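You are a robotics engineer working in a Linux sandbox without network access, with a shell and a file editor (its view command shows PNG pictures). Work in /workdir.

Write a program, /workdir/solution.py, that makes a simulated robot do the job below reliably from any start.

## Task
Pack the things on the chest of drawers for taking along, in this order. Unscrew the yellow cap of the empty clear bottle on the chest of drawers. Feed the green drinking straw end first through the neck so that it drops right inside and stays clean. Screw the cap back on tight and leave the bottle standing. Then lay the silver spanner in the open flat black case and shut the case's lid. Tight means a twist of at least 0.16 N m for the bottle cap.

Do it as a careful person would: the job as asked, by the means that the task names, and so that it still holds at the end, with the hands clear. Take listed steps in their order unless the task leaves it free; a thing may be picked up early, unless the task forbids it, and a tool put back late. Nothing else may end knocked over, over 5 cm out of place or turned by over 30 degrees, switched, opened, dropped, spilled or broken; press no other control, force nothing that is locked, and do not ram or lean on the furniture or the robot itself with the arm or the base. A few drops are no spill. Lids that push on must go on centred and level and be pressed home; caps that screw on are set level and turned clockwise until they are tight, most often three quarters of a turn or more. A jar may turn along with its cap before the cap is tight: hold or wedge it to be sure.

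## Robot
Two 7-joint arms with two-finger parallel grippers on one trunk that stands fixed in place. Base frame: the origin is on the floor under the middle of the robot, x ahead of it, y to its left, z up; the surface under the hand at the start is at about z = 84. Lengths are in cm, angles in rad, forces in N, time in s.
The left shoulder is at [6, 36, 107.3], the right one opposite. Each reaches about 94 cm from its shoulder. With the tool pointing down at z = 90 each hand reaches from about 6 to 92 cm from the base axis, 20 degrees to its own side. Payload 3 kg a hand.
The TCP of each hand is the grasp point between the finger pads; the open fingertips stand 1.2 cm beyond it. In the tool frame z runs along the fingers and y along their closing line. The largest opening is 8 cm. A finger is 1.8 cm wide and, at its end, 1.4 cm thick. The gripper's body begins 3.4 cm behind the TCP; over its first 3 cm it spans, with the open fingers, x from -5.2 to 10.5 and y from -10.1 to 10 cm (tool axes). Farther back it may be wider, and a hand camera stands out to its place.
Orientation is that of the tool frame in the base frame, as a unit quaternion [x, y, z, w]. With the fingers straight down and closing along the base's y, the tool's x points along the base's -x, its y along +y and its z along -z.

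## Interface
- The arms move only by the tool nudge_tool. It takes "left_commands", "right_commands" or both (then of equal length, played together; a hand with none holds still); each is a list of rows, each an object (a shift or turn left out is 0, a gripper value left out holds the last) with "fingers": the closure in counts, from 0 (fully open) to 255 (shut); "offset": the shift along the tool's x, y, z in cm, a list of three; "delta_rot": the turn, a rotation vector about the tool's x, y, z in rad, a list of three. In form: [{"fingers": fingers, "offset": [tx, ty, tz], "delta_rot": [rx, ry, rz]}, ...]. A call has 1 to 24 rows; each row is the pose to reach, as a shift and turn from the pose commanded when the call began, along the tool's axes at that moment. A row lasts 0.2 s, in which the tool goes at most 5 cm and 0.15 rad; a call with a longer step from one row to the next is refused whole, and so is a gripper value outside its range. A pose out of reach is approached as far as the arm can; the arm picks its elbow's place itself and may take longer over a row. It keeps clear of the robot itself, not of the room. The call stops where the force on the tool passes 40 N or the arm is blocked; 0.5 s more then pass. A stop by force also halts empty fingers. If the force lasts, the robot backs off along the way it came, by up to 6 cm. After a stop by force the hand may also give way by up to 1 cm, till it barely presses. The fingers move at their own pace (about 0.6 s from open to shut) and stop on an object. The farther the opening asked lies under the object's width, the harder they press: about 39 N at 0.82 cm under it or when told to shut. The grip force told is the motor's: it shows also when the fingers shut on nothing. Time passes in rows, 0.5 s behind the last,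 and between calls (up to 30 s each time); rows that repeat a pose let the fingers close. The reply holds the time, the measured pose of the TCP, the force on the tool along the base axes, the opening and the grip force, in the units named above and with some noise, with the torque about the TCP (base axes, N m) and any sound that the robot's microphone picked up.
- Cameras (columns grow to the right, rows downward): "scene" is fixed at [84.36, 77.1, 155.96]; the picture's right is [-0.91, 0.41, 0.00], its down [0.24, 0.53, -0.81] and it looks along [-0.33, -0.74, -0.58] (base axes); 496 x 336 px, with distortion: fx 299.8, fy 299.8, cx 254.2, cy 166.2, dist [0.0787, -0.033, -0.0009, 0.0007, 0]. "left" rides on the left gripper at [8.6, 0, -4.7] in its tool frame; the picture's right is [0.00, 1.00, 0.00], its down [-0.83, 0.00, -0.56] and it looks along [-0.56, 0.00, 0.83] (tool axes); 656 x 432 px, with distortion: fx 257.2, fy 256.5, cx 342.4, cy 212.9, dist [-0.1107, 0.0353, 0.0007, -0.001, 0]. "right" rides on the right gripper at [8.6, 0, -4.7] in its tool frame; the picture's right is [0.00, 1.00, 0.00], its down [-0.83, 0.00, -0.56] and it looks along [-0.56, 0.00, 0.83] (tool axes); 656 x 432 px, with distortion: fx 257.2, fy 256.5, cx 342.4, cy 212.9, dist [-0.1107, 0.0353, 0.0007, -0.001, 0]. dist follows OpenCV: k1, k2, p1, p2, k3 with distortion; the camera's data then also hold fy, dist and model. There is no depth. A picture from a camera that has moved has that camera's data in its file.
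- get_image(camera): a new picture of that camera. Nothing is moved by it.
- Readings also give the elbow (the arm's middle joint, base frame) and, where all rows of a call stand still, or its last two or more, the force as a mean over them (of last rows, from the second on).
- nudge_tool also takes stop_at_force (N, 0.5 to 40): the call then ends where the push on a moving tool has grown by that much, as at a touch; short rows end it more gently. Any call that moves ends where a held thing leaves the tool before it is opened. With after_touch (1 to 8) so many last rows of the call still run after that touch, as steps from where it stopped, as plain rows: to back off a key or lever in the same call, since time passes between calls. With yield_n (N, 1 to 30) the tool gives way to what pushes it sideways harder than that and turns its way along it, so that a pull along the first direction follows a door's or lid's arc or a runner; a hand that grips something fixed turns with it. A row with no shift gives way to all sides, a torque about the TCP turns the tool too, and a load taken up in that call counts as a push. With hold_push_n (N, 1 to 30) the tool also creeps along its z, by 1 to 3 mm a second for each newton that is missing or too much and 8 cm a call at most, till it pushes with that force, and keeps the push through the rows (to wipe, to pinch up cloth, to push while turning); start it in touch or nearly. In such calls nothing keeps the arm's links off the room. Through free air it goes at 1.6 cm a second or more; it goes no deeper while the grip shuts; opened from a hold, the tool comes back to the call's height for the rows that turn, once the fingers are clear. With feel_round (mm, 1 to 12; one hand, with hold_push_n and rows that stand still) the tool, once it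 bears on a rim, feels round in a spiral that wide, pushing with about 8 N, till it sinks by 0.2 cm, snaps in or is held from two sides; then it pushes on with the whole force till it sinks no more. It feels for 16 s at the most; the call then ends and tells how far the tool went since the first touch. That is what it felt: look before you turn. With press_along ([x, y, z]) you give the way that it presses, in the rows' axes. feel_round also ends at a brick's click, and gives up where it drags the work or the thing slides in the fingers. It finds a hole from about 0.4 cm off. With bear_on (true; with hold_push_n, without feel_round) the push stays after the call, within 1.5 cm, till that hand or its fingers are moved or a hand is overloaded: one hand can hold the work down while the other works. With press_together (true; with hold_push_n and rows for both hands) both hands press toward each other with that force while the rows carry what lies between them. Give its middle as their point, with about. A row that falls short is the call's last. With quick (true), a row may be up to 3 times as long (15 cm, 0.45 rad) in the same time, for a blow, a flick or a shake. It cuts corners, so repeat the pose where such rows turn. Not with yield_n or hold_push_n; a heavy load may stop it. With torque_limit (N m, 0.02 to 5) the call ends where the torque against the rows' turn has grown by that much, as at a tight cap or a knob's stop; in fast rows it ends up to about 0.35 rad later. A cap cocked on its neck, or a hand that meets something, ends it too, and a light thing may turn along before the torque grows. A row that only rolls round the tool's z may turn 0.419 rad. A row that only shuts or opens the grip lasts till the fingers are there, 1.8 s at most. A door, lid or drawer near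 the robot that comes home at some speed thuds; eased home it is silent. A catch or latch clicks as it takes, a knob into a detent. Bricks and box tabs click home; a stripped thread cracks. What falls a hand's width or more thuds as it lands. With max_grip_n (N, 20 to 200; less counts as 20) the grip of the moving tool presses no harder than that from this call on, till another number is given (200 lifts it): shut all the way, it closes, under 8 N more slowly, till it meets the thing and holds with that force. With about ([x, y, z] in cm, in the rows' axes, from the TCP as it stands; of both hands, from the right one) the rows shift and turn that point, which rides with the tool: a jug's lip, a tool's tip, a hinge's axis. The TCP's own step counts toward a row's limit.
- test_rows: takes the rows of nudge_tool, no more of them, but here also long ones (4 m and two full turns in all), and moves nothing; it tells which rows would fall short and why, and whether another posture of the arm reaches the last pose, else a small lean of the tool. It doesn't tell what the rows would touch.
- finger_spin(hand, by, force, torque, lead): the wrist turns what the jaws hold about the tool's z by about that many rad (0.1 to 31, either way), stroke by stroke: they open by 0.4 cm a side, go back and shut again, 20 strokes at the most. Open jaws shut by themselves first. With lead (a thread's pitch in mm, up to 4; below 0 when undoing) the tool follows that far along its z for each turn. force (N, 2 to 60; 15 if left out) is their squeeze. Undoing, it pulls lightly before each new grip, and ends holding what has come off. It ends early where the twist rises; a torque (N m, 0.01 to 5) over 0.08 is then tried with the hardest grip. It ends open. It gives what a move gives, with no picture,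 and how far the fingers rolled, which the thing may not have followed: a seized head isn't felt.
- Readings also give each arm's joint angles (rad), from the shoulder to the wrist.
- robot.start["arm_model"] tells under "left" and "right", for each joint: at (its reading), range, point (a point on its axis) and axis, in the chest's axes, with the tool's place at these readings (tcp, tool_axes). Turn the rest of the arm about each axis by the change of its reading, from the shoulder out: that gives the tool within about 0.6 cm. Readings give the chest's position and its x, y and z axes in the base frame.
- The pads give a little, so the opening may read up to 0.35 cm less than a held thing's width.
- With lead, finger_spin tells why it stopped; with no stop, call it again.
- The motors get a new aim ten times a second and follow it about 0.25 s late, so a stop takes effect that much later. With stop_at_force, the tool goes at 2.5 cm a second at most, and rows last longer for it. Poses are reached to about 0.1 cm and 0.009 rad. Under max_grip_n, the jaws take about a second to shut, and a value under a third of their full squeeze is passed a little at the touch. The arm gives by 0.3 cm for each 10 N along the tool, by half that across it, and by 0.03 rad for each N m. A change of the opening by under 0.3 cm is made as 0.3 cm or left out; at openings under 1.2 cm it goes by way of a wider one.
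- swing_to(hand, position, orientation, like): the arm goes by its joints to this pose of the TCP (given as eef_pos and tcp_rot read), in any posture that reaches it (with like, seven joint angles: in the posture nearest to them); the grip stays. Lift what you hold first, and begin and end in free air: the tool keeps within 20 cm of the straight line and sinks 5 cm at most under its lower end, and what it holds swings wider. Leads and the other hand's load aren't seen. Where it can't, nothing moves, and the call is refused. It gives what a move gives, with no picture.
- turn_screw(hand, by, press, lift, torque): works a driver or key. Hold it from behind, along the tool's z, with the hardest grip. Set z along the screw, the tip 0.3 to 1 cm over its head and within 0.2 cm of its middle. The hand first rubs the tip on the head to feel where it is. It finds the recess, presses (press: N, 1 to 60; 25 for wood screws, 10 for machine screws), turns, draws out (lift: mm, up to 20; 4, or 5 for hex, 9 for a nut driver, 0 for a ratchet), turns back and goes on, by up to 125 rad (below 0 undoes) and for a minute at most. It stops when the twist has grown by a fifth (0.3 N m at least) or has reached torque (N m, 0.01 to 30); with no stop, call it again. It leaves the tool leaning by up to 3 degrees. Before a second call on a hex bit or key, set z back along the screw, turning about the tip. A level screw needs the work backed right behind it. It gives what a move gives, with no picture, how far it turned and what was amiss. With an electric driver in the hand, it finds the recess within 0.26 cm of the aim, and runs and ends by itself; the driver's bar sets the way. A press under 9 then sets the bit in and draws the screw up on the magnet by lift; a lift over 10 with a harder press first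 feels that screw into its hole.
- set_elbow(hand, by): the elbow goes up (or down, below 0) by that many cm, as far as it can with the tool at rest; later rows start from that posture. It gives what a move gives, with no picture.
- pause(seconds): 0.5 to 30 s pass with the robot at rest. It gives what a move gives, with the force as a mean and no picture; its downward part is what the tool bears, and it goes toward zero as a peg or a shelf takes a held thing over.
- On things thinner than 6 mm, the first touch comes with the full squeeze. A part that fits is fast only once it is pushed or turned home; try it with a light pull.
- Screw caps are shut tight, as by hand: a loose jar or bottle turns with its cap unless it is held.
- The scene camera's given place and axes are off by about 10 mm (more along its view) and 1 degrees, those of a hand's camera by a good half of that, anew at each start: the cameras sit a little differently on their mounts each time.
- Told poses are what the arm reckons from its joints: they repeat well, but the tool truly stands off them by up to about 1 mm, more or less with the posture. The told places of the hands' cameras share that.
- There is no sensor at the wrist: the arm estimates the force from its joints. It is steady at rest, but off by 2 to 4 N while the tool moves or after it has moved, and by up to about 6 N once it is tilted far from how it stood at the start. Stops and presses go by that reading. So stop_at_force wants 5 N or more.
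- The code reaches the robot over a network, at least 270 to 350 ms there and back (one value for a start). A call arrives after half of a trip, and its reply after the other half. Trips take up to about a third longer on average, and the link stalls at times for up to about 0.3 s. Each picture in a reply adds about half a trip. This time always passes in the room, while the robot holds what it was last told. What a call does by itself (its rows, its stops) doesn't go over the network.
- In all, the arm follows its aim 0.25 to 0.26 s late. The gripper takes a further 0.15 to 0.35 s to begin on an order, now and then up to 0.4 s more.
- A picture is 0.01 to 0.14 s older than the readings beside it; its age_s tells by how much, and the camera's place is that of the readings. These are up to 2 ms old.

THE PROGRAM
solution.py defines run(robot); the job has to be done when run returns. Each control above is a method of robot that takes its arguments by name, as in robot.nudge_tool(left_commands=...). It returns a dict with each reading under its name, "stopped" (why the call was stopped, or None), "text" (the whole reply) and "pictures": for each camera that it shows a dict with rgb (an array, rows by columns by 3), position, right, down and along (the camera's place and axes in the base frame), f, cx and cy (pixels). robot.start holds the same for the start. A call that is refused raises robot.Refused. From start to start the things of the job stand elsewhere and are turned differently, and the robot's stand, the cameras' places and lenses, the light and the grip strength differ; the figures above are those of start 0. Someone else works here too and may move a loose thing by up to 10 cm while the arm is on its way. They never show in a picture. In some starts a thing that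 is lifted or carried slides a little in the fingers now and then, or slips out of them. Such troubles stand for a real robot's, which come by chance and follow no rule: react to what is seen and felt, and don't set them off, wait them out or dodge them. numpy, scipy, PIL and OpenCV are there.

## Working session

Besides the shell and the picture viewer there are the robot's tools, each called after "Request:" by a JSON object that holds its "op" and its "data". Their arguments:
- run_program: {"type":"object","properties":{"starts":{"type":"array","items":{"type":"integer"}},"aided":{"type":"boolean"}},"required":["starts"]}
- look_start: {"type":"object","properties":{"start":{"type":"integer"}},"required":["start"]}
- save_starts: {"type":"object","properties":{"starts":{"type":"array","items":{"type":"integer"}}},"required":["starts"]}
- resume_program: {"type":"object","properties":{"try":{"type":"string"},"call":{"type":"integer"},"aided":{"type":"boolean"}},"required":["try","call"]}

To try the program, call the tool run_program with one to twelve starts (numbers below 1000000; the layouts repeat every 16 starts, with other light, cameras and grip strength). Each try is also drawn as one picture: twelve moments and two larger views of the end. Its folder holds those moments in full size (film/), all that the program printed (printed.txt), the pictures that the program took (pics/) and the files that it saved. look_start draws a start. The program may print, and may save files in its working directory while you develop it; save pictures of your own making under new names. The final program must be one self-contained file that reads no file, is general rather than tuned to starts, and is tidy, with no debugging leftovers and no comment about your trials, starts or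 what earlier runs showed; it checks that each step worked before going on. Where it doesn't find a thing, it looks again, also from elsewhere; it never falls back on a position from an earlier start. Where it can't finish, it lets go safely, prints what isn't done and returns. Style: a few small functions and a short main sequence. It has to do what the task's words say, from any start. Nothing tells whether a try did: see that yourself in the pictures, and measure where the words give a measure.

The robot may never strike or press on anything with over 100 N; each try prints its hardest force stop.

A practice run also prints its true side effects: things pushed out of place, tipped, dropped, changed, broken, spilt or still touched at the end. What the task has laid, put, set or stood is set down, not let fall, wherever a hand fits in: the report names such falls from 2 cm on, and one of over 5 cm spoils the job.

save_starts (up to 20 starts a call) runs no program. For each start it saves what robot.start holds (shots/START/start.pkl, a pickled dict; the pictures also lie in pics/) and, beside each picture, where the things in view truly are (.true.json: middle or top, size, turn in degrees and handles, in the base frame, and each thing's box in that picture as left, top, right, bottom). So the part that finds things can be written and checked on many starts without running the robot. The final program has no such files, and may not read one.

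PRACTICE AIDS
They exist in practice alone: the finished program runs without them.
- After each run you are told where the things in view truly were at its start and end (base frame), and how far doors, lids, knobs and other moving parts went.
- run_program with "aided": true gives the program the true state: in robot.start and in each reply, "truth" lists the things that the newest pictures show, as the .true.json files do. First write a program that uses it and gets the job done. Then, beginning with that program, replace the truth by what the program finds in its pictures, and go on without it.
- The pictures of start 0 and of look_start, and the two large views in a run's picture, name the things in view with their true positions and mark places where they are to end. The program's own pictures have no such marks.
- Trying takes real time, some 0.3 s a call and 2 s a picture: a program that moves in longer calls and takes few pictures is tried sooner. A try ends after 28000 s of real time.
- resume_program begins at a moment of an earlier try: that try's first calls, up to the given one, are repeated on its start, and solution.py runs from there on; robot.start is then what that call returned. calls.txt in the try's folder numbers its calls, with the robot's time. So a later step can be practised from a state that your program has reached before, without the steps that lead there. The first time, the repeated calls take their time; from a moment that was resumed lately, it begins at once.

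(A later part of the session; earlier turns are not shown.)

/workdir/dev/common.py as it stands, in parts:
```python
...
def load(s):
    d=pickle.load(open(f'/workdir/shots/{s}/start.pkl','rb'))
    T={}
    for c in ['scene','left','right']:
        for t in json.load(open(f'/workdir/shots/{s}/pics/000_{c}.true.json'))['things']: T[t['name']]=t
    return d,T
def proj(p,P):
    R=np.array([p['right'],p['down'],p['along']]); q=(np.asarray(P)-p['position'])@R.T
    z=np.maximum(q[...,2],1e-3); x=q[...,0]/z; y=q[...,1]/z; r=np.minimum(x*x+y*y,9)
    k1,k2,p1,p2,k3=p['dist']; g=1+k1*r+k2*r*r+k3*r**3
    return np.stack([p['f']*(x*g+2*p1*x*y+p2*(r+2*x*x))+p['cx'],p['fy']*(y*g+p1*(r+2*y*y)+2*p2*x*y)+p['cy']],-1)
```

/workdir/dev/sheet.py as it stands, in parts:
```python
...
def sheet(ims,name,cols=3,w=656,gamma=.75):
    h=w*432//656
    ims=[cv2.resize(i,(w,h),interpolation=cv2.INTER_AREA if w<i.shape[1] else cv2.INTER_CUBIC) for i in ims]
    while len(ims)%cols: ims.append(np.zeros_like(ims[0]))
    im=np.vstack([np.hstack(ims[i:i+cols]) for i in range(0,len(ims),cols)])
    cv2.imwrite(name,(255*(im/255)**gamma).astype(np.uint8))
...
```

```bash
cd /workdir; cat dev/common.py dev/cal.py dev/z.py dev/sheet.py dev/tab.py; head -c 3000 runs/012*/printed.txt 2>/dev/null; ls runs/012*
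```

```text
import json,pickle,numpy as np,cv2
from scipy.spatial.transform import Rotation as Rot
np.set_printoptions(precision=2,suppress=True,linewidth=160)
def load(s):
    d=pickle.load(open(f'/workdir/shots/{s}/start.pkl','rb'))
    T={}
    for c in ['scene','left','right']:
        for t in json.load(open(f'/workdir/shots/{s}/pics/000_{c}.true.json'))['things']: T[t['name']]=t
    return d,T
def proj(p,P):
    R=np.array([p['right'],p['down'],p['along']]); q=(np.asarray(P)-p['position'])@R.T
    z=np.maximum(q[...,2],1e-3); x=q[...,0]/z; y=q[...,1]/z; r=np.minimum(x*x+y*y,9)
    k1,k2,p1,p2,k3=p['dist']; g=1+k1*r+k2*r*r+k3*r**3
    return np.stack([p['f']*(x*g+2*p1*x*y+p2*(r+2*x*x))+p['cx'],p['fy']*(y*g+p1*(r+2*y*y)+2*p2*x*y)+p['cy']],-1)
from common import *
import sys,time,itertools
from scipy.optimize import least_squares
def unit(v): return v/np.linalg.norm(v,axis=-1,keepdims=True)
def rays_cam(p,uv):
    K=np.array([[p['f'],0,p['cx']],[0,p['fy'],p['cy']],[0,0,1]])
    xy=cv2.undistortPointsIter(np.float64(uv).reshape(-1,1,2),K,np.array(p['dist']),None,None,(3,30,1e-6)).reshape(-1,2)
    return unit(np.c_[xy,np.ones(len(xy))])
def axes(p): return Rot.from_matrix(np.array([p['right'],p['down'],p['along']]).T).as_matrix()
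def feats(p):
    g=cv2.cvtColor(p['rgb'],cv2.COLOR_RGB2GRAY)
    g=cv2.createCLAHE(3,(6,4)).apply(g)
    k,d=cv2.SIFT_create(2500,contrastThreshold=.015,enable_precise_upscale=True).detectAndCompute(g,None)
    d=np.sqrt(d/d.sum(1,keepdims=True))
    return rays_cam(p,[x.pt for x in k]),d
def calibrate(pics,verbose=True):
    F=[feats(p) for p in pics]; A=np.array([axes(p) for p in pics]); C=np.array([p['position'] for p in pics])
    I,J,a,b=[],[],[],[]
    for i,j in itertools.combinations(range(len(pics)),2):
        for m,n in cv2.BFMatcher().knnMatch(F[i][1],F[j][1],k=2):
            if m.distance<.8*n.distance and F[i][0][m.queryIdx]@F[j][0][m.trainIdx]<.9999:
                I.append(i);J.append(j);a.append(F[i][0][m.queryIdx]);b.append(F[j][0][m.trainIdx])
    I,J,a,b=map(np.array,(I,J,a,b))
    def res(x):
        R=A@Rot.from_rotvec(x[:3]/100).as_matrix(); c=C+A@x[3:]
        u=np.einsum('nij,nj->ni',R[I],a); v=np.einsum('nij,nj->ni',R[J],b); t=unit(c[J]-c[I])
        n1=np.cross(t,u); n2=np.cross(t,v)
        return 257*(n1*v).sum(1)/np.sqrt((n1**2).sum(1)+(n2**2).sum(1))
    x=np.zeros(6)
    for s in (8,3,1,.5):
        keep=abs(res(x))<4*s
        r=least_squares(lambda x:np.r_[res(x)[keep],.3*x],x,loss='cauchy',f_scale=s); x=r.x
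    e=res(x); 
    if verbose: print(len(e),keep.sum(),'med',np.median(abs(e[keep])).round(2),'x',x,'sd',.5*np.sqrt(np.diag(np.linalg.inv(r.jac.T@r.jac))))
    return x
def fix(p,x):
    A=axes(p); R=A@Rot.from_rotvec(x[:3]/100).as_matrix(); q=dict(p)
    q.update(position=p['position']+A@x[3:],right=R[:,0],down=R[:,1],along=R[:,2]); return q
def ortho(p,z=84,box=(35,105,-35,45),k=10):
    X,Y=np.meshgrid(np.arange(box[0],box[1],1/k),np.arange(box[3],box[2],-1/k))
    m=proj(p,np.stack([X,Y,X*0+z],-1)).astype(np.float32)
    return cv2.remap(p['rgb'][:,:,::-1],m[...,0],m[...,1],cv2.INTER_CUBIC)
if __name__=='__main__':
    log=pickle.load(open(sys.argv[1]+'/log.pkl','rb'))
    out=[]
    for cam in ('left','right'):
        pics=[l['pic'] for l in log if l['cam']==cam and l['tag'] not in('half','hand')]
        t=time.time(); x=calibrate(pics); print(time.time()-t)
        for k in range(len(pics)): calibrate(pics[:k]+pics[k+1:])
        for p in pics:
            p=fix(p,x); rgb=p['rgb'].astype(float); m=((rgb[...,1]>1.25*rgb[...,0])&(rgb[...,1]>1.4*rgb[...,2])&(rgb[...,1]>50))
            n,lab,st,_=cv2.connectedComponentsWithStats(m.astype(np.uint8))
            if n<2: continue
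            v,u=np.nonzero(lab==1+st[1:,4].argmax()); d=rays_cam(p,np.c_[u,v])@axes(p).T
            P=p['position']+d*((84.35-p['position'][2])/d[:,2])[:,None]
            s=(P[:,:2]-[74,24.5])@np.array([[1,1],[1,-1]]).T/2**.5
            print('  straw along',s[:,0].min().round(2),s[:,0].max().round(2),'across',s[:,1].mean().round(2))
from cal import *
log=pickle.load(open('../runs/002_start0/log.pkl','rb'))
xl=np.array([-0.44,-0.69,-0.97,0.14,0.14,-0.3]); xr=np.array([-1.3,-.6,-1.1,.2,.1,.9])
def plane(p,o,ex,ey,xr_,yr,k):
    X,Y=np.meshgrid(np.arange(*xr_,1/k),np.arange(yr[1],yr[0],-1/k))
    m=proj(p,np.array(o)+X[...,None]*ex+Y[...,None]*ey).astype(np.float32)
    im=cv2.remap(p['rgb'][:,:,::-1],m[...,0],m[...,1],cv2.INTER_CUBIC); im=(255*(im/255)**.6).astype(np.uint8)
    for y in range(int(np.ceil(yr[0])),int(yr[1])+1):
        v=int((yr[1]-y)*k); cv2.line(im,(0,v),(8,v),(0,255,255))
        if y%2==0: cv2.putText(im,str(y),(10,v+4),0,.35,(0,255,255))
    for x in range(int(np.ceil(xr_[0])),int(xr_[1])+1):
        u=int((x-xr_[0])*k); cv2.line(im,(u,0),(u,8 if x%5 else 16),(0,255,255))
    return im
UP=np.array([0,0,1.])
if __name__=='__main__':
    ims=[]
    for i in (4,12):
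        p=fix(log[i]['pic'],xl); d=unit(np.array([65,5.4,0])-p['position']*[1,1,0])
        ims.append(plane(p,[65,5.4,0],np.cross(d,UP),UP,(-5,5),(82,110),22))
    ax=np.array([.48,.877,0]); n=np.array([.877,-.48,0]); piv=np.array([62.2,-13.5,87.4]); a=np.radians(115)
    p=fix(log[7]['pic'],xr)
    ims.append(plane(p,piv,ax,-n*np.cos(a)+UP*np.sin(a),(-12,12),(-8,20),22))
    ims.append(plane(fix(log[9]['pic'],xr),piv,ax,n,(-12,12),(-18,10),22))
    p=fix(log[3]['pic'],xl); d=np.array([np.cos(np.radians(62)),np.sin(np.radians(62)),0])
    ims.append(plane(fix(log[9]['pic'],xr),[58.5,18.2,84.4],np.cross(d,UP),d,(-3,3),(-14,14),22))
    cv2.imwrite('s.png',np.hstack(ims))
    # wall: triangulate by plane sweep of the socket plate
    u=np.array([1,-1,0])/2**.5; v=np.array([1,1,0])/2**.5; o=np.array([74,24.5,0])
    for U in np.arange(31,40,.5):
        A=[cv2.cvtColor(plane(fix(log[i]['pic'],xl),o+U*u,v,UP,(-12,12),(88,112),5),6).astype(float)[10:,30:] for i in (0,4,1)]
        print(U,[np.corrcoef(A[0].ravel(),B.ravel())[0,1].round(3) for B in A[1:]],end='; ')
import sys,pickle,numpy as np,cv2
def sheet(ims,name,cols=3,w=656,gamma=.75):
    h=w*432//656
    ims=[cv2.resize(i,(w,h),interpolation=cv2.INTER_AREA if w<i.shape[1] else cv2.INTER_CUBIC) for i in ims]
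    while len(ims)%cols: ims.append(np.zeros_like(ims[0]))
    im=np.vstack([np.hstack(ims[i:i+cols]) for i in range(0,len(ims),cols)])
    cv2.imwrite(name,(255*(im/255)**gamma).astype(np.uint8))
if __name__=='__main__':
    log=pickle.load(open(sys.argv[1]+'/log.pkl','rb'))
    idx=eval(sys.argv[2]) if len(sys.argv)>2 else range(len(log))
    ims=[]
    for i in idx:
        im=log[i]['pic']['rgb'][:,:,::-1].copy(); cv2.putText(im,f"{i} {log[i]['cam']} {log[i]['tag']}",(5,20),0,.6,(0,255,255),2); ims.append(im)
    sheet(ims,'/workdir/dev/s.png',int(sys.argv[3]) if len(sys.argv)>3 else 3,int(sys.argv[4]) if len(sys.argv)>4 else 656)
import json,pickle,sys,glob
import numpy as np,cv2
for s in map(int,sys.argv[1:]):
    d=pickle.load(open(f'shots/{s}/start.pkl','rb'))
    T={}
    for c in ['scene','left','right']:
        for t in json.load(open(f'shots/{s}/pics/000_{c}.true.json'))['things']: T[t['name']]=t
    print('---',s,d['left_eef_pos'],d['right_eef_pos'],d['chest position'],d['pictures']['scene']['position'],d['pictures']['left']['f'],d['pictures']['left']['rgb'].shape)
    for n,t in T.items():
        if n=='spare bottle':continue
        print('  ',n,{k:v for k,v in t.items() if k not in('name','box','moves','tilt','handles' if n=='spanner' else '')})
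1 [np.float64(3.4849982020666346), np.float64(0.8059341159005645), np.float64(4.359195307714584)]
   swing 0 11 gap 3.5 t 5.6 None dq [-0.1   0.01  0.11 -0.   -0.02  0.    0.01]
   swing 11 23 gap 3.5 t 7.6 None dq [-0.    0.    0.01 -0.01 -0.01  0.01  0.  ]
down 11.5 [58.52, 18.21, 85.35] [1.1, -1.4, -1.2] 3.35 0.0 None {}
grip 12.8 [58.51, 18.19, 85.31] [1.1, -1.2, -1.2] 0.97 39.1 None {}
up 14.8 [58.45, 18.15, 95.23] [2.6, 0.2, -0.3] 0.97 38.8 None {}
   T spanner [58.4, 18.2, 94.3] 63.0 1 
0 [np.float64(1.2051773328787223), np.float64(0.7558799170397301), np.float64(2.571765150021499)]
   swing 0 11 gap 3.6 t 19.1 None dq [ 0.04 -0.   -0.04 -0.    0.02  0.   -0.01]
   swing 11 23 gap 3.6 t 21.6 None dq [ 0.02  0.   -0.02 -0.    0.   -0.   -0.  ]
set 28.1 [54.65, -9.39, 86.05] [0.2, -0.9, 0.5] 0.97 38.4 stopped in row 15 (right hand): the force on the tool changed by as much as was asked; the commanded pose now lies on the row's line, as far along as the tool got {}
   T spanner [54.8, -9.5, 85.0] 62.0 16 
   T tool case [56.5, -10.4, 84.4] -119.0 None 
   T tool case [56.5, -10.4, 85.7] -119.0 0 
open 29.9 [54.67, -9.36, 86.14] [0.9, 0.3, 1.6] 1.84 0.1 None {}
   T spanner [54.8, -9.4, 84.7] 62.0 1 
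   T tool case [56.1, -10.1, 84.4] -119.0 None 
   T tool case [56.1, -10.1, 85.7] -119.0 0 
0 [np.float64(0.2651360012205721), np.float64(1.2540102153379902), np.float64(1.8936781974566566)]
   swing 0 11 gap 2.6 t 36.7 None dq [ 0.   -0.   -0.    0.    0.01 -0.    0.  ]
   swing 11 23 gap 2.6 t 38.4 None dq [ 0.01  0.   -0.01 -0.    0.    0.    0.  ]
behind 40.4 [69.32, -17.51, 95.46] [1.0, -2.6, -0.8] 0.0 30.4 None {}
110 42.0 [67.47, -16.45, 96.69] [1.6, -1.7, -1.7] 0.0 30.5 None {}
   T tool case [56.1, -10.1, 84.4] -119.0 None 
   T tool case lid [64.6, -14.8, 93.2] None None 108.1
   T tool case [56.1, -10.1, 85.7] -119.0 0 
100 43.8 [65.98, -15.72, 97.54] [1.4, 0.1, -0.3] 0.0 30.7 None {}
   T tool case [56.2, -10.1, 84.4] -119.0 None 
   T tool case lid [63.9, -14.4, 93.6] None None 99.9
   T tool case [56.2, -10.1, 85.7] -119.0 0 
90 45.5 [64.38, -14.72, 98.25] [0.9, -1.4, -1.6] 0.0 30.7 None {}
   T tool case [56.2, -10.1, 84.4] -119.0 None 
   T tool case lid [63.1, -13.9, 93.9] None None 91.3
   T tool case [56.2, -10.1, 85.7] -119.0 0 
80 47.3 [62.65, -13.88, 98.54] [1.5, -1.2, -2.1] 0.0 30.2 None {}
   T tool case [56.2, -10.1, 84.4] -119.0 None 
   T tool case lid [62.1, -13.3, 94.0] None None 81.4
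   T tool case [56.2, -10.1, 85.7] -119.0 0 
70 49.1 [61.03, -12.92, 98.36] [1.6, -0.8, -1.6] 0.0 30.3 None {}
   T tool case [56.2, -10.1, 84.4] -119.0 None 
   T tool case lid [61.0, -12.7, 94.0] None None 70.5
   T tool case [56.2, -10.1, 85.7] -119.0 0 
55 51.4 [58.51, -11.46, 97.76] [-0.1, -0.6, -0.3] 0.0 30.2 None {}
   T tool case [56.2, -10.1, 84.4] -119.0 None 
   T tool case lid [56.2, -10.1, 88.9] None None 2.5
   T tool case [56.2, -10.1, 85.7] -119.0 0 
40 53.6 [56.33, -10.36, 96.38] [2.0, -1.2, -2.0] 0.0 30.4 None {}
   T tcalls.txt
film
film.png
log.pkl
pics
printed.txt
solution.py
```

```bash
cd /workdir; cat dev/e6.py; echo ------; cat dev/e2.py; echo -----; cat dev/e3.py; python dev/tab.py 0 7; ls start0/pics shots/3/pics
```

```text
def rb(b,r,note,h='right'):
    print(note,r['t'],r[h+'_eef_pos'],r[h+'_wrist_force'],r[h+'_width'],r[h+'_grip_force'],r['stopped'],{k:v for k,v in r.items() if not k.startswith(('left','right','chest','stopped')) and k not in('t','text','pictures','truth')})
def turn(axis,a): return Rot.from_rotvec(np.array(axis)*a).as_matrix()
def run(robot):
    b,L,R=setup(robot); T={t['name']:t for t in robot.start['truth']}
    W,o,A=truth_world(T); every=W['room']+W['fan']+W['case']+BODY+W['bottle']
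    L.swing([35,40,125],L.rot); every+=arm_solids(L)
    S=at(T['spanner']['centre'],85.3); d=flat(np.radians(T['spanner']['yaw'])); C=at(T['tool case']['top'],84.4); CA=yawed(np.radians(T['tool case']['yaw']))
    rot=np.array([[frame(-UP,s*d)]*2 for s in(1,-1)]); pos=np.array([[S+10*UP,S]]*2)
    i,Q,*rest=plan(R.ch,pos,rot,every)[0]; print(i,rest); travel(R,R.ch,Q[0],every); b.shot('right','sp')
    R.move(S+3*UP,rot[i,0],fingers=150); rb(b,R.move(S,rot[i,0],step=1),'down'); rb(b,R.grip(255),'grip'); b.shot('right','grip')
    rb(b,R.move(S+10*UP,rot[i,0]),'up'); truth(b,'right',['spanner'])
    al=np.radians(15); rot=np.array([[turn(CA[:,0],al)@frame(-UP,s*CA[:,0])]*2 for s in(1,-1)]); P=C-1.7*CA[:,1]+.2*UP
    pos=np.array([[P-r[0][:,2]*(1.1+.6)+12*UP-2*CA[:,1],P-r[0][:,2]*(1.1+.6)] for r in rot])
    i,Q,*rest=plan(R.ch,pos,rot,every)[0]; print(i,rest); travel(R,R.ch,Q[0],every); b.shot('right','case')
    R.move(pos[i,1]+2*UP,rot[i,0]); rb(b,R.move(pos[i,1]-1.5*UP,rot[i,0],step=.2,stop_at_force=5),'set'); truth(b,'right',['spanner','tool case'])
    rb(b,R.grip(195),'open'); R.move(pos[i,0],rot[i,0]); truth(b,'right',['spanner','tool case']); R.grip(255)
    piv=at(C,87.4)+6.4*CA[:,1]
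    def tip(a,off=0):
        a=np.radians(a); out=-CA[:,1]*np.cos(a)+UP*np.sin(a); back=np.cross(out,CA[:,0]); return piv+10.8*out+(1.5+1.1+off)*back
    Rm=frame(-UP,-CA[:,1]); p0=tip(115,1.5)
    i,Q,*rest=plan(R.ch,np.array([[p0+8*UP,p0]]),np.array([[Rm]*2]),every)[0]; print(i,rest); travel(R,R.ch,Q[0],every)
    rb(b,R.move(p0,Rm,step=1.5),'behind')
    for a in (110,100,90,80,70,55,40,25,12):
        rb(b,R.move(tip(a),Rm,step=.7),a); truth(b,'scene',['tool case','tool case lid'])
    rb(b,R.move(tip(5),Rm,step=.7),5)
    for f in (5,5,6):
        rb(b,R.move(R.pos-2*UP,Rm,step=.2,stop_at_force=f),'press'); truth(b,'scene',['tool case','tool case lid'])
    R.move(R.pos+15*UP,Rm); truth(b,'right',['tool case','tool case lid'])
------
def run(robot):
    b,L,R=setup(robot)
    W,o,A=truth_world({t['name']:t for t in robot.start['truth']}); fixed=W['room']+W['fan']+W['case']+BODY
    B=np.array([65,5.4,0]); pos=[];rot=[]
    for az in np.radians(np.arange(-180,180,10)):
        for t in np.radians([0,10]):
            f=flat(az); RL=frame(f*np.cos(t)-UP*np.sin(t),-UP); pl=B+98*UP-.4*f
            pos.append([pl-9*f+3*UP,pl-5*f,pl]); rot.append([RL]*3)
    pos,rot=np.array(pos),np.array(rot)
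    i,Q,*rest=plan(L.ch,pos,rot,fixed)[0]; print(i,Q,rest)
    travel(L,L.ch,Q[0],fixed+W['bottle']+arm_solids(R))
    L.move(pos[i,1],rot[i,1]); brief(b,L.move(pos[i,2],rot[i,2],step=1.5),'at'); print(L.q)
    b.shot('left','at')
    brief(b,L.grip(255,max_grip_n=20),'grip20')
    truth(b,names=['empty bottle','bottle cap'])
    RR=frame(-UP,-flat(np.radians(35)))
    R.swing(B+118*UP,RR); b.shot('right','above')
    brief(b,R.move(B+106.5*UP,RR,step=1.5),'on cap'); b.shot('right','oncap')
    brief(b,b.call('finger_spin',hand='right',by=-3.2,force=30,lead=-3),'spin1')
    truth(b,names=['empty bottle','bottle cap']); b.shot('right','spin1')
    brief(b,b.call('finger_spin',hand='right',by=-12,force=30,lead=-3),'spin2')
    truth(b,names=['empty bottle','bottle cap']); b.shot('right','spin2')
-----
import json
def views(ch,target,solids,dist,els,azs,rolls=(0,),cost=None):
    P=[lookat(target,target+dist*(flat(az)*np.cos(el)+UP*np.sin(el)),-UP*np.cos(ro)+np.sin(ro)*np.cross(UP,flat(az))) for az in azs for el in els for ro in rolls]
    return plan(ch,np.array([[p] for p,r in P]),np.array([[r] for p,r in P]),solids,enough=5)
def run(robot):
    b,L,R=setup(robot)
    T={t['name']:t for t in json.load(open('/workdir/shots/0/pics/000_left.true.json'))['things']}
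    W,o,A=truth_world(T); fixed=W['room']+W['fan']+W['case']+BODY; every=fixed+W['bottle']
    B=np.array([65,5.4,0]); pcap,Rcap,qcap=R.pos,R.rot,R.q; ph,Rh,qh=L.pos,L.rot,L.q
    pickle.dump((pcap,Rcap,qcap,ph,Rh,qh),open('poses.pkl','wb'))
    R.move(pcap+2*UP,step=1); b.shot('right','lifted'); R.move(pcap+8*UP)
    V=views(R.ch,B+106*UP,every+arm_solids(L)+[solid(B+120*UP,(0,0,12),3)],22,np.radians([35]),np.radians([-150]))
    travel(R,R.ch,V[0][1][0],every+arm_solids(L)); b.shot('right','neck')
    brief(b,L.grip(0),'released'); f=unit(Rh[:,2]*[1,1,0]); L.move(ph-5*f,Rh,step=1.5); L.move(ph-9*f+3*UP,Rh); b.shot('left','back'); qpre=L.q
    truth(b,names=['empty bottle','bottle cap']); b.shot('right','free')
    d=A[:,1]; end=o-10.7*d; pos=[];rot=[]
    for s in(1,-1):
        Rm=frame(-UP,s*d); p=at(end+1.4*d,85.3); pos.append([p+12*UP,p+5*UP,p]); rot.append([Rm]*3)
    P=plan(L.ch,np.array(pos),np.array(rot),every[1:]+arm_solids(R)); i,Q,*rest=P[0]; print(i,rest,{p[0] for p in P})
    travel(L,L.ch,Q[0],every+arm_solids(R)); L.move(pos[i][1],rot[i][1],fingers=170); b.shot('left','straw')
    brief(b,L.move(pos[i][2],rot[i][2],step=1),'down'); brief(b,L.grip(255,max_grip_n=20),'grip'); b.shot('left','gripped')
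    L.move(pos[i][0],rot[i][0]); truth(b,names=['drinking straw']); b.shot('left','lifted')
    s=(1,-1)[i]; pos=[];rot=[]
    for az in np.radians(np.arange(-180,180,10)):
        Rm=frame(flat(az),-s*UP); p=B-.95*flat(az); pos.append([p+z*UP for z in(129,122,115,107.8)]); rot.append([Rm]*4)
    P=plan(L.ch,np.array(pos),np.array(rot),fixed+arm_solids(R)); i,Q,*rest=P[0]; print(i*10-180,Q,rest)
    global HAND; H0=HAND; HAND=np.vstack([[(s*x,0,.95,.5) for x in(5,10,15,20)],H0])
    travel(L,L.ch,Q[0],every+arm_solids(R)); HAND=H0
    truth(b,names=['drinking straw']); b.shot('right','tip'); b.shot('left','tip')
    brief(b,L.move(pos[i][1],rot[i][1],step=1),'in'); b.shot('right','in'); b.shot('left','in')
    brief(b,L.move(pos[i][3],rot[i][3],step=1.5),'in'); print(L.q);b.shot('right','deep'); b.shot('left','deep'); truth(b,names=['drinking straw','empty bottle'])
    brief(b,L.grip(170),'drop'); L.move(pos[i][2],rot[i][2]); truth(b,names=['drinking straw','empty bottle']); b.shot('right','dropped')
    L.grip(0)
    travel(L,L.ch,qpre,every+arm_solids(R)); L.move(ph-5*f,Rh); L.move(ph,Rh,step=1.5); b.shot('left','again'); brief(b,L.grip(255),'hold')
    qa=R.ch.ik(pcap+6*UP,Rcap,qcap[None],10)[0][0]
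    travel(R,R.ch,qa,every+arm_solids(L)); R.move(pcap+2*UP,Rcap);  b.shot('right','over'); truth(b,names=['bottle cap','empty bottle'])
--- 0 [45.72, 16.13, 138.23] [50.62, -19.41, 134.06] [0.01, 0.02, 107.3] [ 84.36  77.1  155.96] 257.2 (432, 656, 3)
   empty bottle {'centre': [65.0, 5.4, 95.2], 'size': [6.3, 6.0, 22.4], 'yaw': 145.0, 'foot_top_z': [84.0, 106.4]}
   drinking straw {'centre': [74.0, 24.5, 84.3], 'size': [0.7, 0.7, 21.4], 'yaw': 135.0, 'foot_top_z': [83.9, 84.8]}
   spanner {'centre': [58.5, 18.2, 84.3], 'size': [13.9, 2.4, 0.7], 'yaw': 62.0, 'foot_top_z': [83.9, 84.7]}
   tool case {'top': [56.5, -10.4, 84.4], 'size': [18.4, 11.9], 'yaw': -119.0}
   tool case lid {'centre': [65.6, -15.4, 92.8], 'handles': [[67.2, -16.3, 99.1]], 'axis': [0.48, 0.88, 0.0], 'pivot': [62.2, -13.5, 87.4], 'now': 115.0, 'shut_open': [0.0, 115.0]}
   bottle cap {'centre': [65.0, 5.4, 106.0], 'size': [3.1, 3.1, 1.5], 'yaw': 145.0, 'foot_top_z': [105.2, 106.7]}
--- 7 [32.23, 46.54, 130.79] [40.55, 6.17, 132.44] [-0.0, 0.01, 107.3] [-36.81 116.42 169.04] 257.2 (432, 656, 3)
   empty bottle {'centre': [62.5, 58.1, 95.2], 'size': [6.3, 6.0, 22.4], 'yaw': 162.0, 'foot_top_z': [84.0, 106.4]}
   drinking straw {'centre': [35.0, 69.7, 84.3], 'size': [0.7, 0.7, 21.4], 'yaw': 180.0, 'foot_top_z': [83.9, 84.8]}
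   spanner {'centre': [33.2, 38.8, 84.3], 'size': [13.9, 2.4, 0.7], 'yaw': 118.0, 'foot_top_z': [83.9, 84.7]}
   tool case {'top': [55.4, 34.4, 84.4], 'size': [18.4, 11.9], 'yaw': -82.0}
   tool case lid {'centre': [65.6, 35.9, 92.8], 'handles': [[67.5, 36.1, 99.1]], 'axis': [-0.14, 0.99, 0.0], 'pivot': [61.8, 35.3, 87.4], 'now': 115.0, 'shut_open': [0.0, 115.0]}
   bottle cap {'centre': [62.5, 58.1, 106.0], 'size': [3.1, 3.1, 1.5], 'yaw': 162.0, 'foot_top_z': [105.2, 106.7]}
   desk fan vanes {'centre': [46.4, 83.3, 110.5], 'axis': [0.98, 0.17, 0.0], 'pivot': [49.0, 83.8, 110.5], 'now': 0.0, 'shut_open': [0.0, 180.0]}
shots/3/pics:
000_left.json
000_left.png
000_left.true.json
000_right.json
000_right.png
000_right.true.json
000_scene.json
000_scene.png
000_scene.true.json

start0/pics:
000_left.json
000_left.png
000_right.json
000_right.png
000_scene.json
000_scene.png
```

View /workdir/start0/pics/000_scene.png

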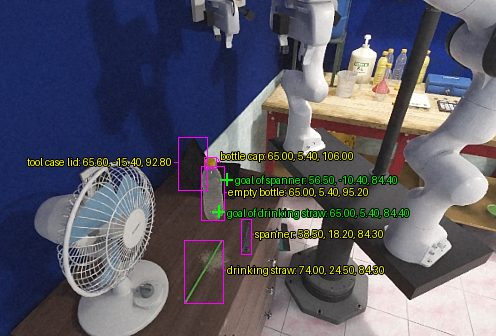

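View /workdir/dev/lay.png

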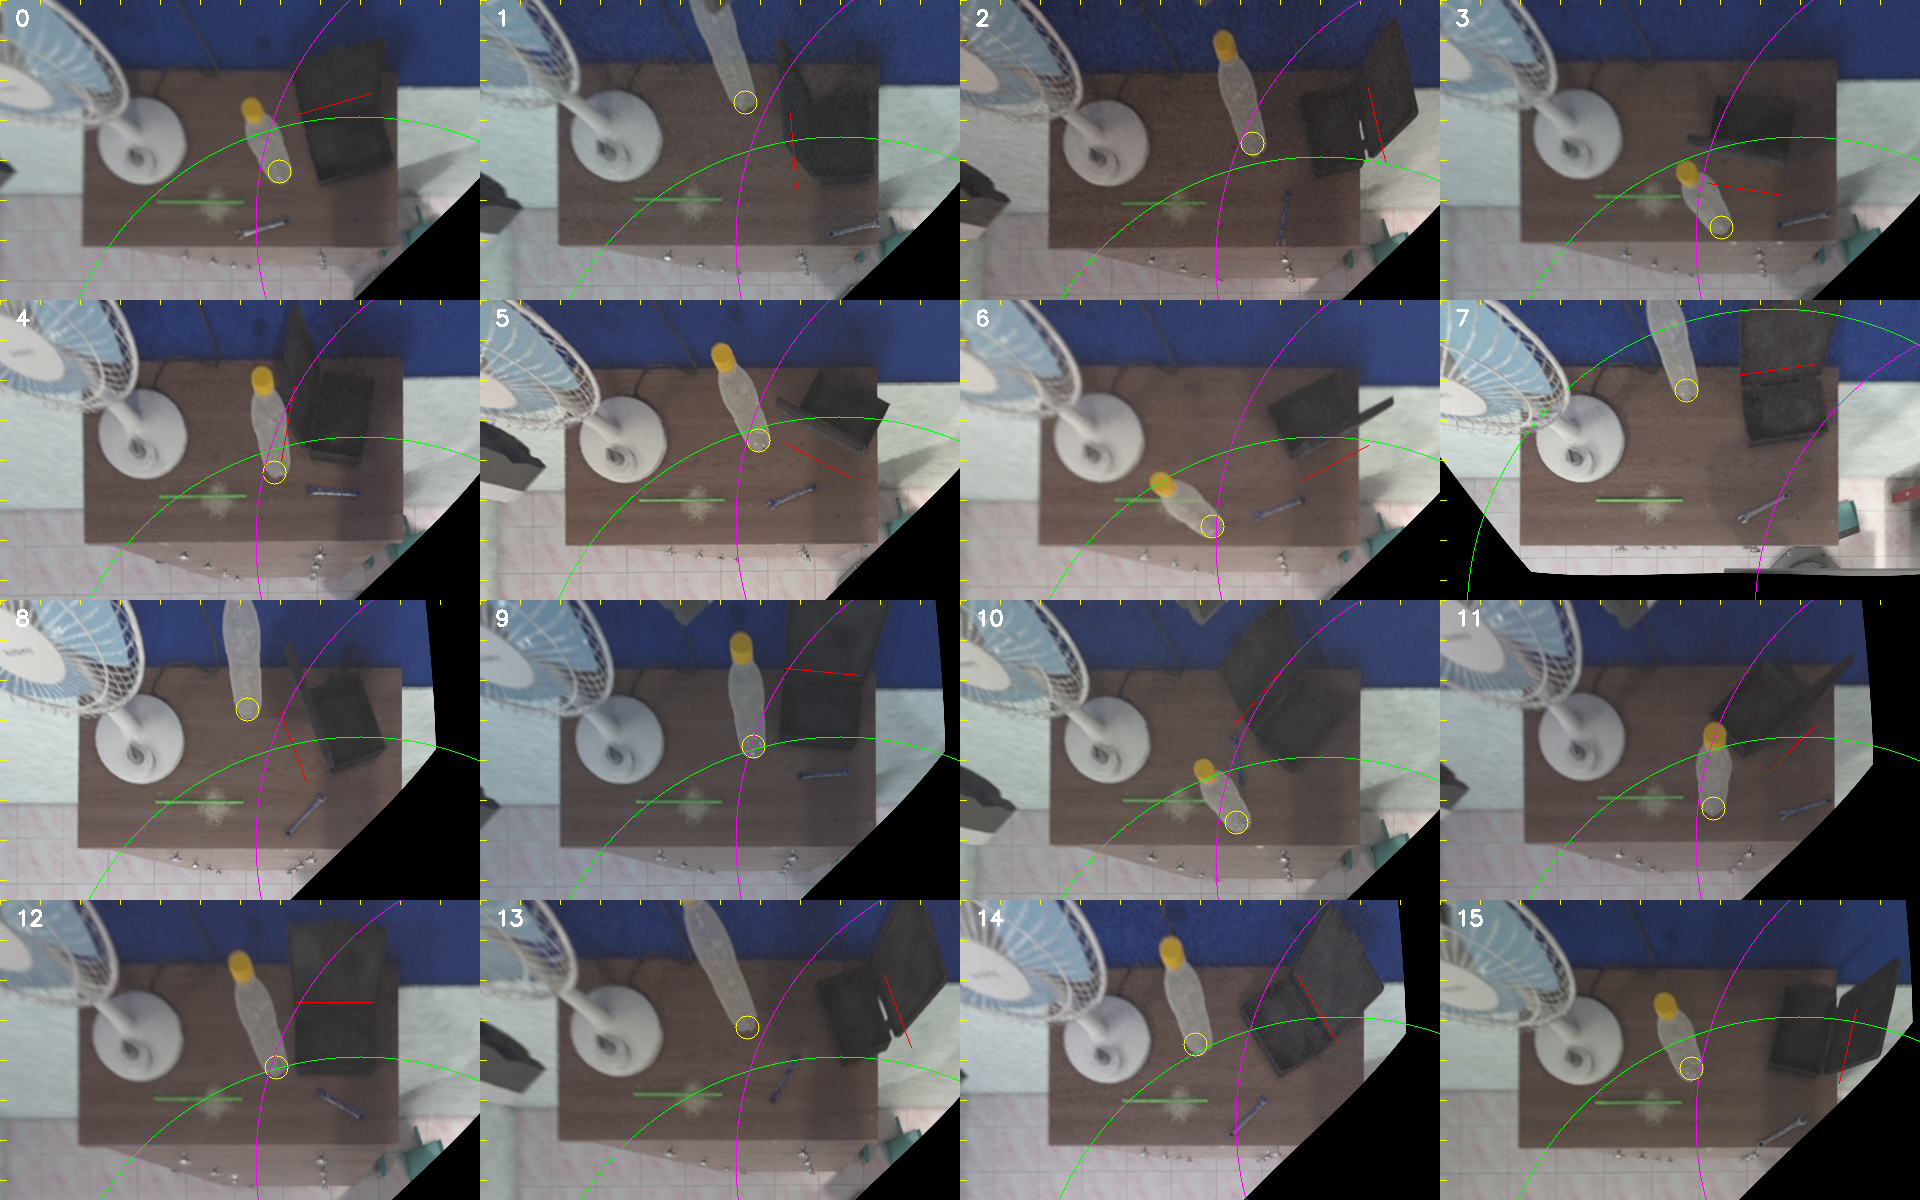

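```bash
cd /workdir; python - <<'E'
import pickle
for r in ('002','004','006','012'):
    log=pickle.load(open(f'runs/{r}_start0/log.pkl','rb'))
    print(r,[(i,l['cam'][0],l['tag']) for i,l in enumerate(log)])
E
python dev/sheet.py runs/006_start0 "[1,2,4,5,8,10,11,12,14]" 3 656
```

```text
002 [(0, 'l', 's'), (1, 'l', 'c'), (2, 'l', 'c'), (3, 'l', 'c'), (4, 'l', 'c'), (5, 'l', 'c'), (6, 'r', 'case'), (7, 'r', 'case'), (8, 'r', 'case'), (9, 'r', 'case'), (10, 'r', 'hand'), (11, 'r', 'hand'), (12, 'l', 'shut'), (13, 's', 'hand'), (14, 'l', 'half')]
004 [(0, 'l', 'at'), (1, 's', 'truth'), (2, 'r', 'above'), (3, 'r', 'oncap'), (4, 's', 'truth'), (5, 'r', 'spin1'), (6, 's', 'truth'), (7, 'r', 'spin2')]
006 [(0, 'r', 'lifted'), (1, 'r', 'neck'), (2, 'l', 'back'), (3, 's', 'truth'), (4, 'r', 'free'), (5, 'l', 'straw'), (6, 'l', 'gripped'), (7, 's', 'truth'), (8, 'l', 'lifted'), (9, 's', 'truth'), (10, 'r', 'tip'), (11, 'l', 'tip'), (12, 'r', 'in'), (13, 'l', 'in'), (14, 'r', 'deep'), (15, 'l', 'deep'), (16, 's', 'truth'), (17, 's', 'truth'), (18, 'r', 'dropped'), (19, 'l', 'again'), (20, 'r', 'over'), (21, 's', 'truth')]
012 [(0, 'r', 'sp'), (1, 'r', 'grip'), (2, 'r', 'truth'), (3, 'r', 'case'), (4, 'r', 'truth'), (5, 'r', 'truth'), (6, 's', 'truth'), (7, 's', 'truth'), (8, 's', 'truth'), (9, 's', 'truth'), (10, 's', 'truth'), (11, 's', 'truth'), (12, 's', 'truth'), (13, 's', 'truth'), (14, 's', 'truth'), (15, 's', 'truth'), (16, 's', 'truth'), (17, 's', 'truth'), (18, 'r', 'truth')]
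```

View /workdir/dev/s.png

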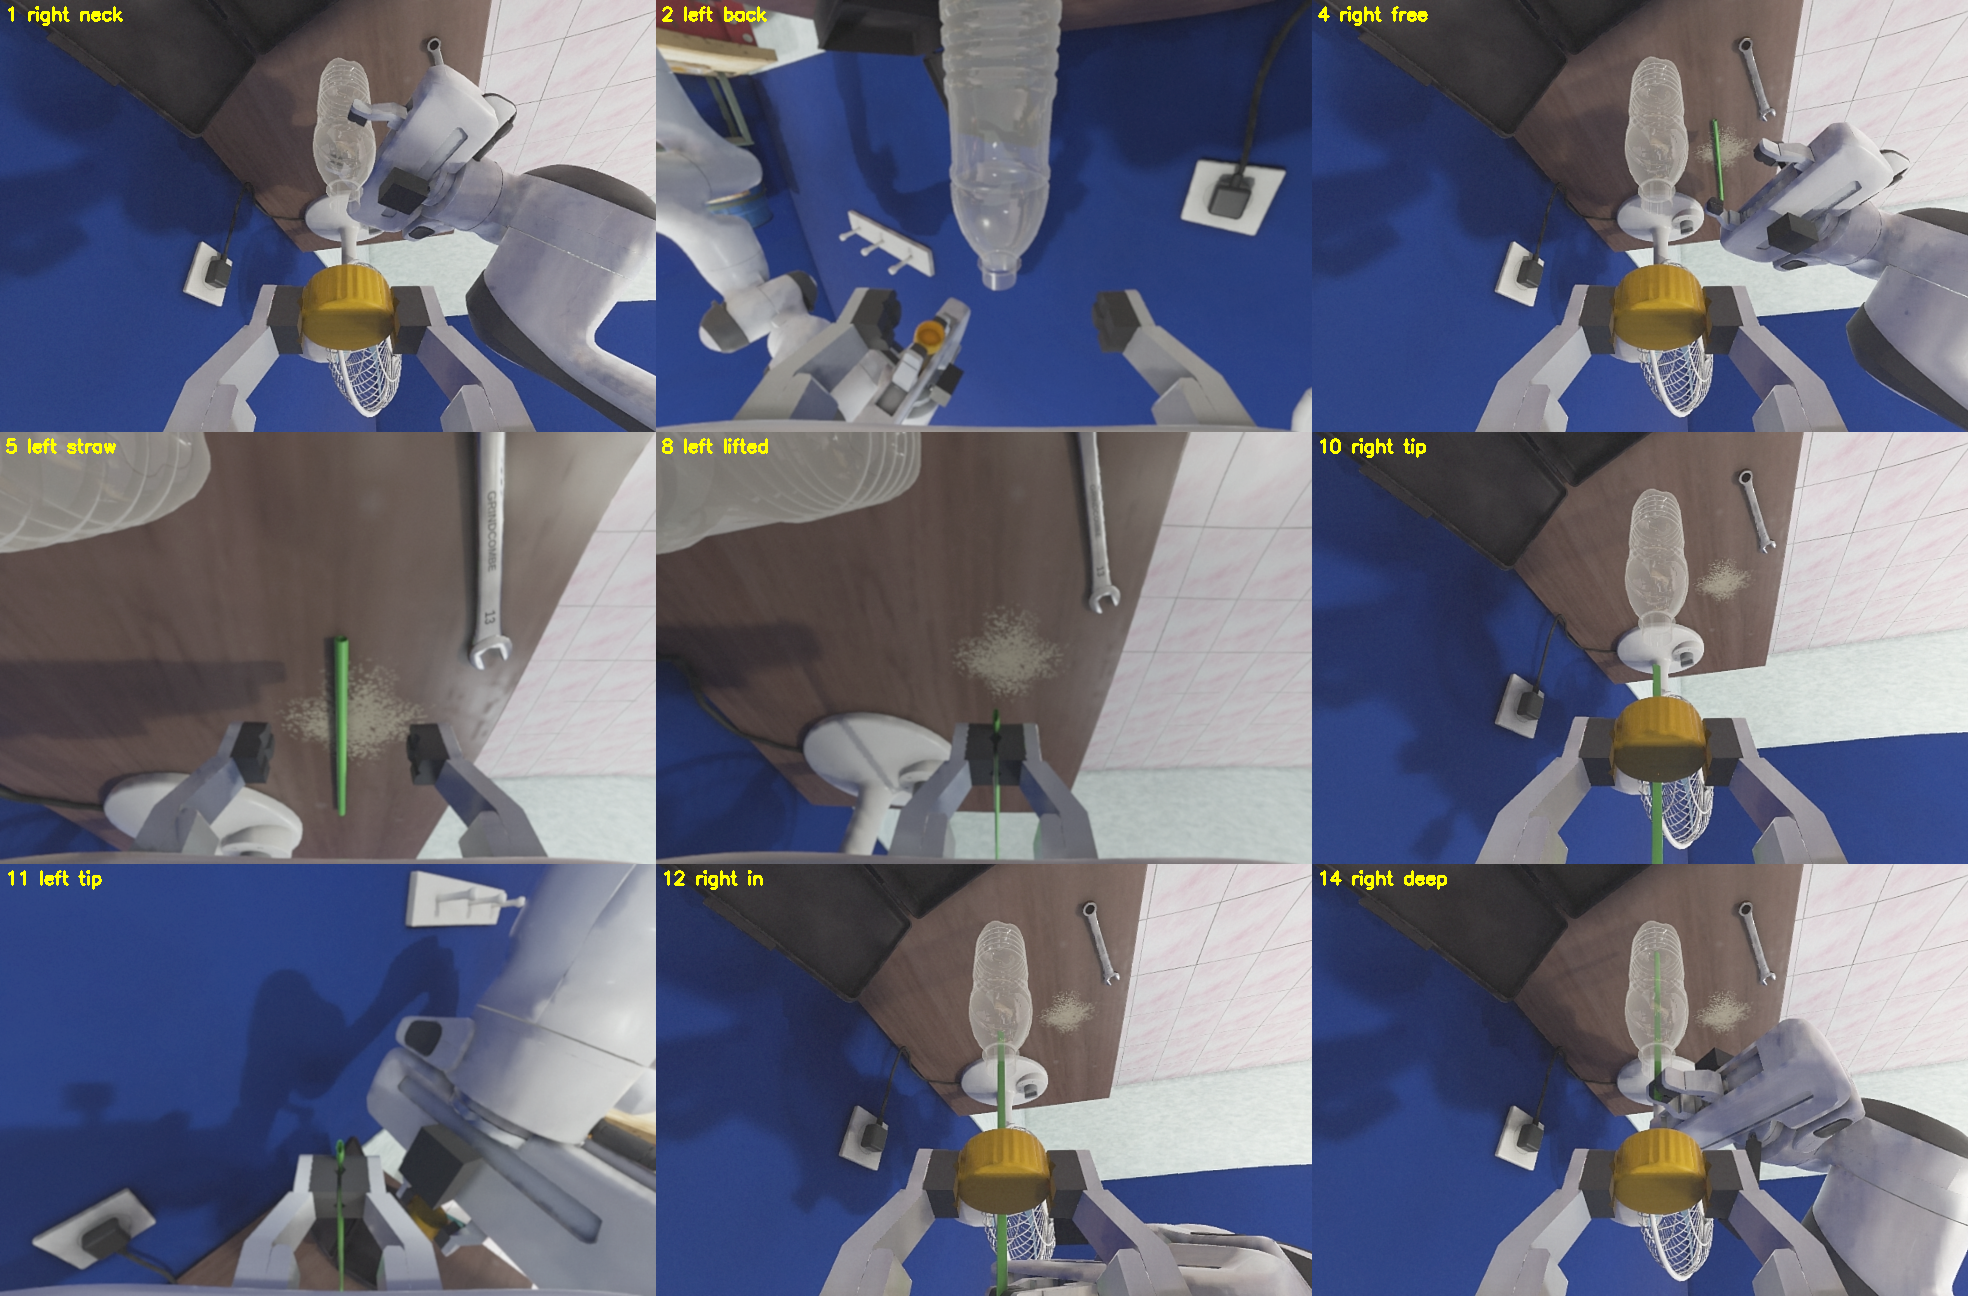

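```bash
cd /workdir/dev; cat > c1.py <<'E'
from common import *
def flat(a): return np.array([np.cos(a),np.sin(a),0])
rng=np.random.default_rng(0)
for s in range(16):
    d,T=load(s); a=np.radians(T['drinking straw']['yaw']-180); u=flat(a); v=flat(a+np.pi/2); o=np.array(T['drinking straw']['centre'])*[1,1,0]
    def P(U,V,Z): 
        r=rng.random((400,3)); return o+np.outer(U[0]+r[:,0]*(U[1]-U[0]),u)+np.outer(V[0]+r[:,1]*(V[1]-V[0]),v)+np.outer(Z[0]+r[:,2]*(Z[1]-Z[0]),[0,0,1])
    c=T['tool case']['top']
    out=f'{s:2d} '
    for cam in('left','right','scene'):
        p=d['pictures'][cam]; h,w=p['rgb'].shape[:2]
        for name,pts in(('top',P((-10,30),(-48,28),(84,84))),('wall',P((35,35),(-48,0),(88,100))),('front',P((-11,-11),(-48,28),(50,80))),('case',np.array(c)+rng.uniform(-4,4,(50,3))*[1,1,0]+[0,0,3])):
            if cam=='scene' and name in('front',): continue
            m=proj(p,pts).round().astype(int); ok=(m>=0).all(1)&(m[:,0]<w)&(m[:,1]<h)
            out+=f" {name[0]}"+(','.join(f'{int(x):3d}' for x in np.median(p['rgb'][m[ok,1],m[ok,0]],0)) if ok.any() else ' '*11)
        out+=' |'
    print(out)
E
python c1.py; python - <<'E'
import sys; sys.path.insert(0,'/workdir/dev')
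from common import *
from sheet import sheet
ims=[]
for s in (1,5,7,10):
    d,T=load(s)
    for c in('left','right','scene'): ims.append(d['pictures'][c]['rgb'][:,:,::-1])
sheet(ims,'/workdir/dev/s.png',3,600)
E
```

```text
 0  t 55, 44, 40 w 20, 28, 62 f109, 96, 92 c 23, 23, 24 | t 58, 47, 43 w 22, 31, 69 f 69, 57, 52 c 27, 26, 28 | t 71, 55, 50 w 26, 35, 78 c 29, 28, 29 |
 1  t 52, 44, 42 w 22, 30, 58 f 99, 91, 88 c 23, 24, 25 | t 58, 48, 44 w 24, 31, 64 f 69, 59, 56 c 22, 21, 22 | t 68, 57, 52 w 31, 35, 62 c 28, 26, 27 |
 2  t 46, 34, 31 w 19, 22, 43 f 85, 69, 65 c 23, 21, 21 | t 64, 52, 48 w 23, 29, 60 f 70, 58, 56 c 27, 26, 26 | t 60, 49, 45 w 86,102,114 c 25, 25, 26 |
 3  t 50, 40, 36 w 19, 25, 56 f 91, 81, 78 c 20, 19, 19 | t 58, 53, 52 w 21, 33, 79 f 74, 69, 65 c 21, 23, 26 | t 59, 52, 49 w 29, 37, 73 c 23, 23, 25 |
 4  t 61, 48, 45 w 22, 29, 63 f109, 94, 89 c 23, 22, 23 | t 76, 63, 59 w 28, 42, 96 f 87, 72, 68 c 29, 30, 31 | t 62, 53, 49 w 24, 33, 68 c 23, 23, 24 |
 5  t 68, 52, 46 w 24, 31, 64 f145,125,115 c 23, 22, 22 | t 75, 60, 54 w 25, 34, 76 f 87, 71, 65 c 21, 21, 22 | t 79, 62, 55 w 25, 36, 81 c 36, 33, 35 |
 6  t 67, 52, 47 w 26, 34, 71 f131,111,103 c 29, 28, 30 | t 57, 47, 41 w 19, 28, 61 f 72, 60, 52 c 21, 22, 23 | t 64, 54, 49 w 29, 32, 38 c 22, 21, 23 |
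 7  t 71, 57, 51 w 28, 34, 60 f 99, 83, 76 c 32, 31, 31 | t 67, 54, 51 w 24, 33, 69 f 87, 72, 68 c 33, 31, 34 | t 59, 47, 43 w 34, 32, 53 c 28, 26, 27 |
 8  t 68, 54, 50 w 25, 34, 72 f135,118,114 c 26, 25, 26 | t 83, 68, 62 w 29, 39, 82 f 97, 82, 75 c 29, 28, 29 | t 74, 59, 54 w 26, 37, 84 c 24, 24, 25 |
 9  t 46, 40, 40 w 21, 26, 47 f 87, 82, 84 c 22, 23, 25 | t 68, 59, 56 w 26, 33, 65 f 78, 69, 67 c 31, 31, 32 | t 65, 53, 51 w 25, 33, 71 c 29, 28, 30 |
10  t 57, 47, 43 w 28, 34, 60 f102, 90, 84 c 30, 30, 30 | t 65, 56, 52 w 27, 35, 70 f 84, 75, 69 c 32, 32, 33 | t 55, 46, 42 w 24, 31, 63 c 25, 25, 27 |
11  t 49, 40, 37 w 21, 25, 50 f 90, 79, 77 c 24, 23, 24 | t 63, 52, 48 w 25, 32, 66 f 78, 66, 60 c 29, 28, 29 | t 59, 49, 45 w 26, 33, 62 c 26, 26, 26 |
12  t 54, 43, 40 w 23, 28, 54 f 93, 79, 76 c 28, 27, 27 | t 56, 47, 45 w 21, 29, 67 f 66, 56, 54 c 28, 27, 29 | t 59, 48, 45 w 22, 30, 71 c 26, 26, 28 |Traceback (most recent call last):
  File "/workdir/dev/c1.py", line 8, in <module>
    c=T['tool case']['top']
      ~~~~~~~~~~~~~~^^^^^^^
KeyError: 'top'
```

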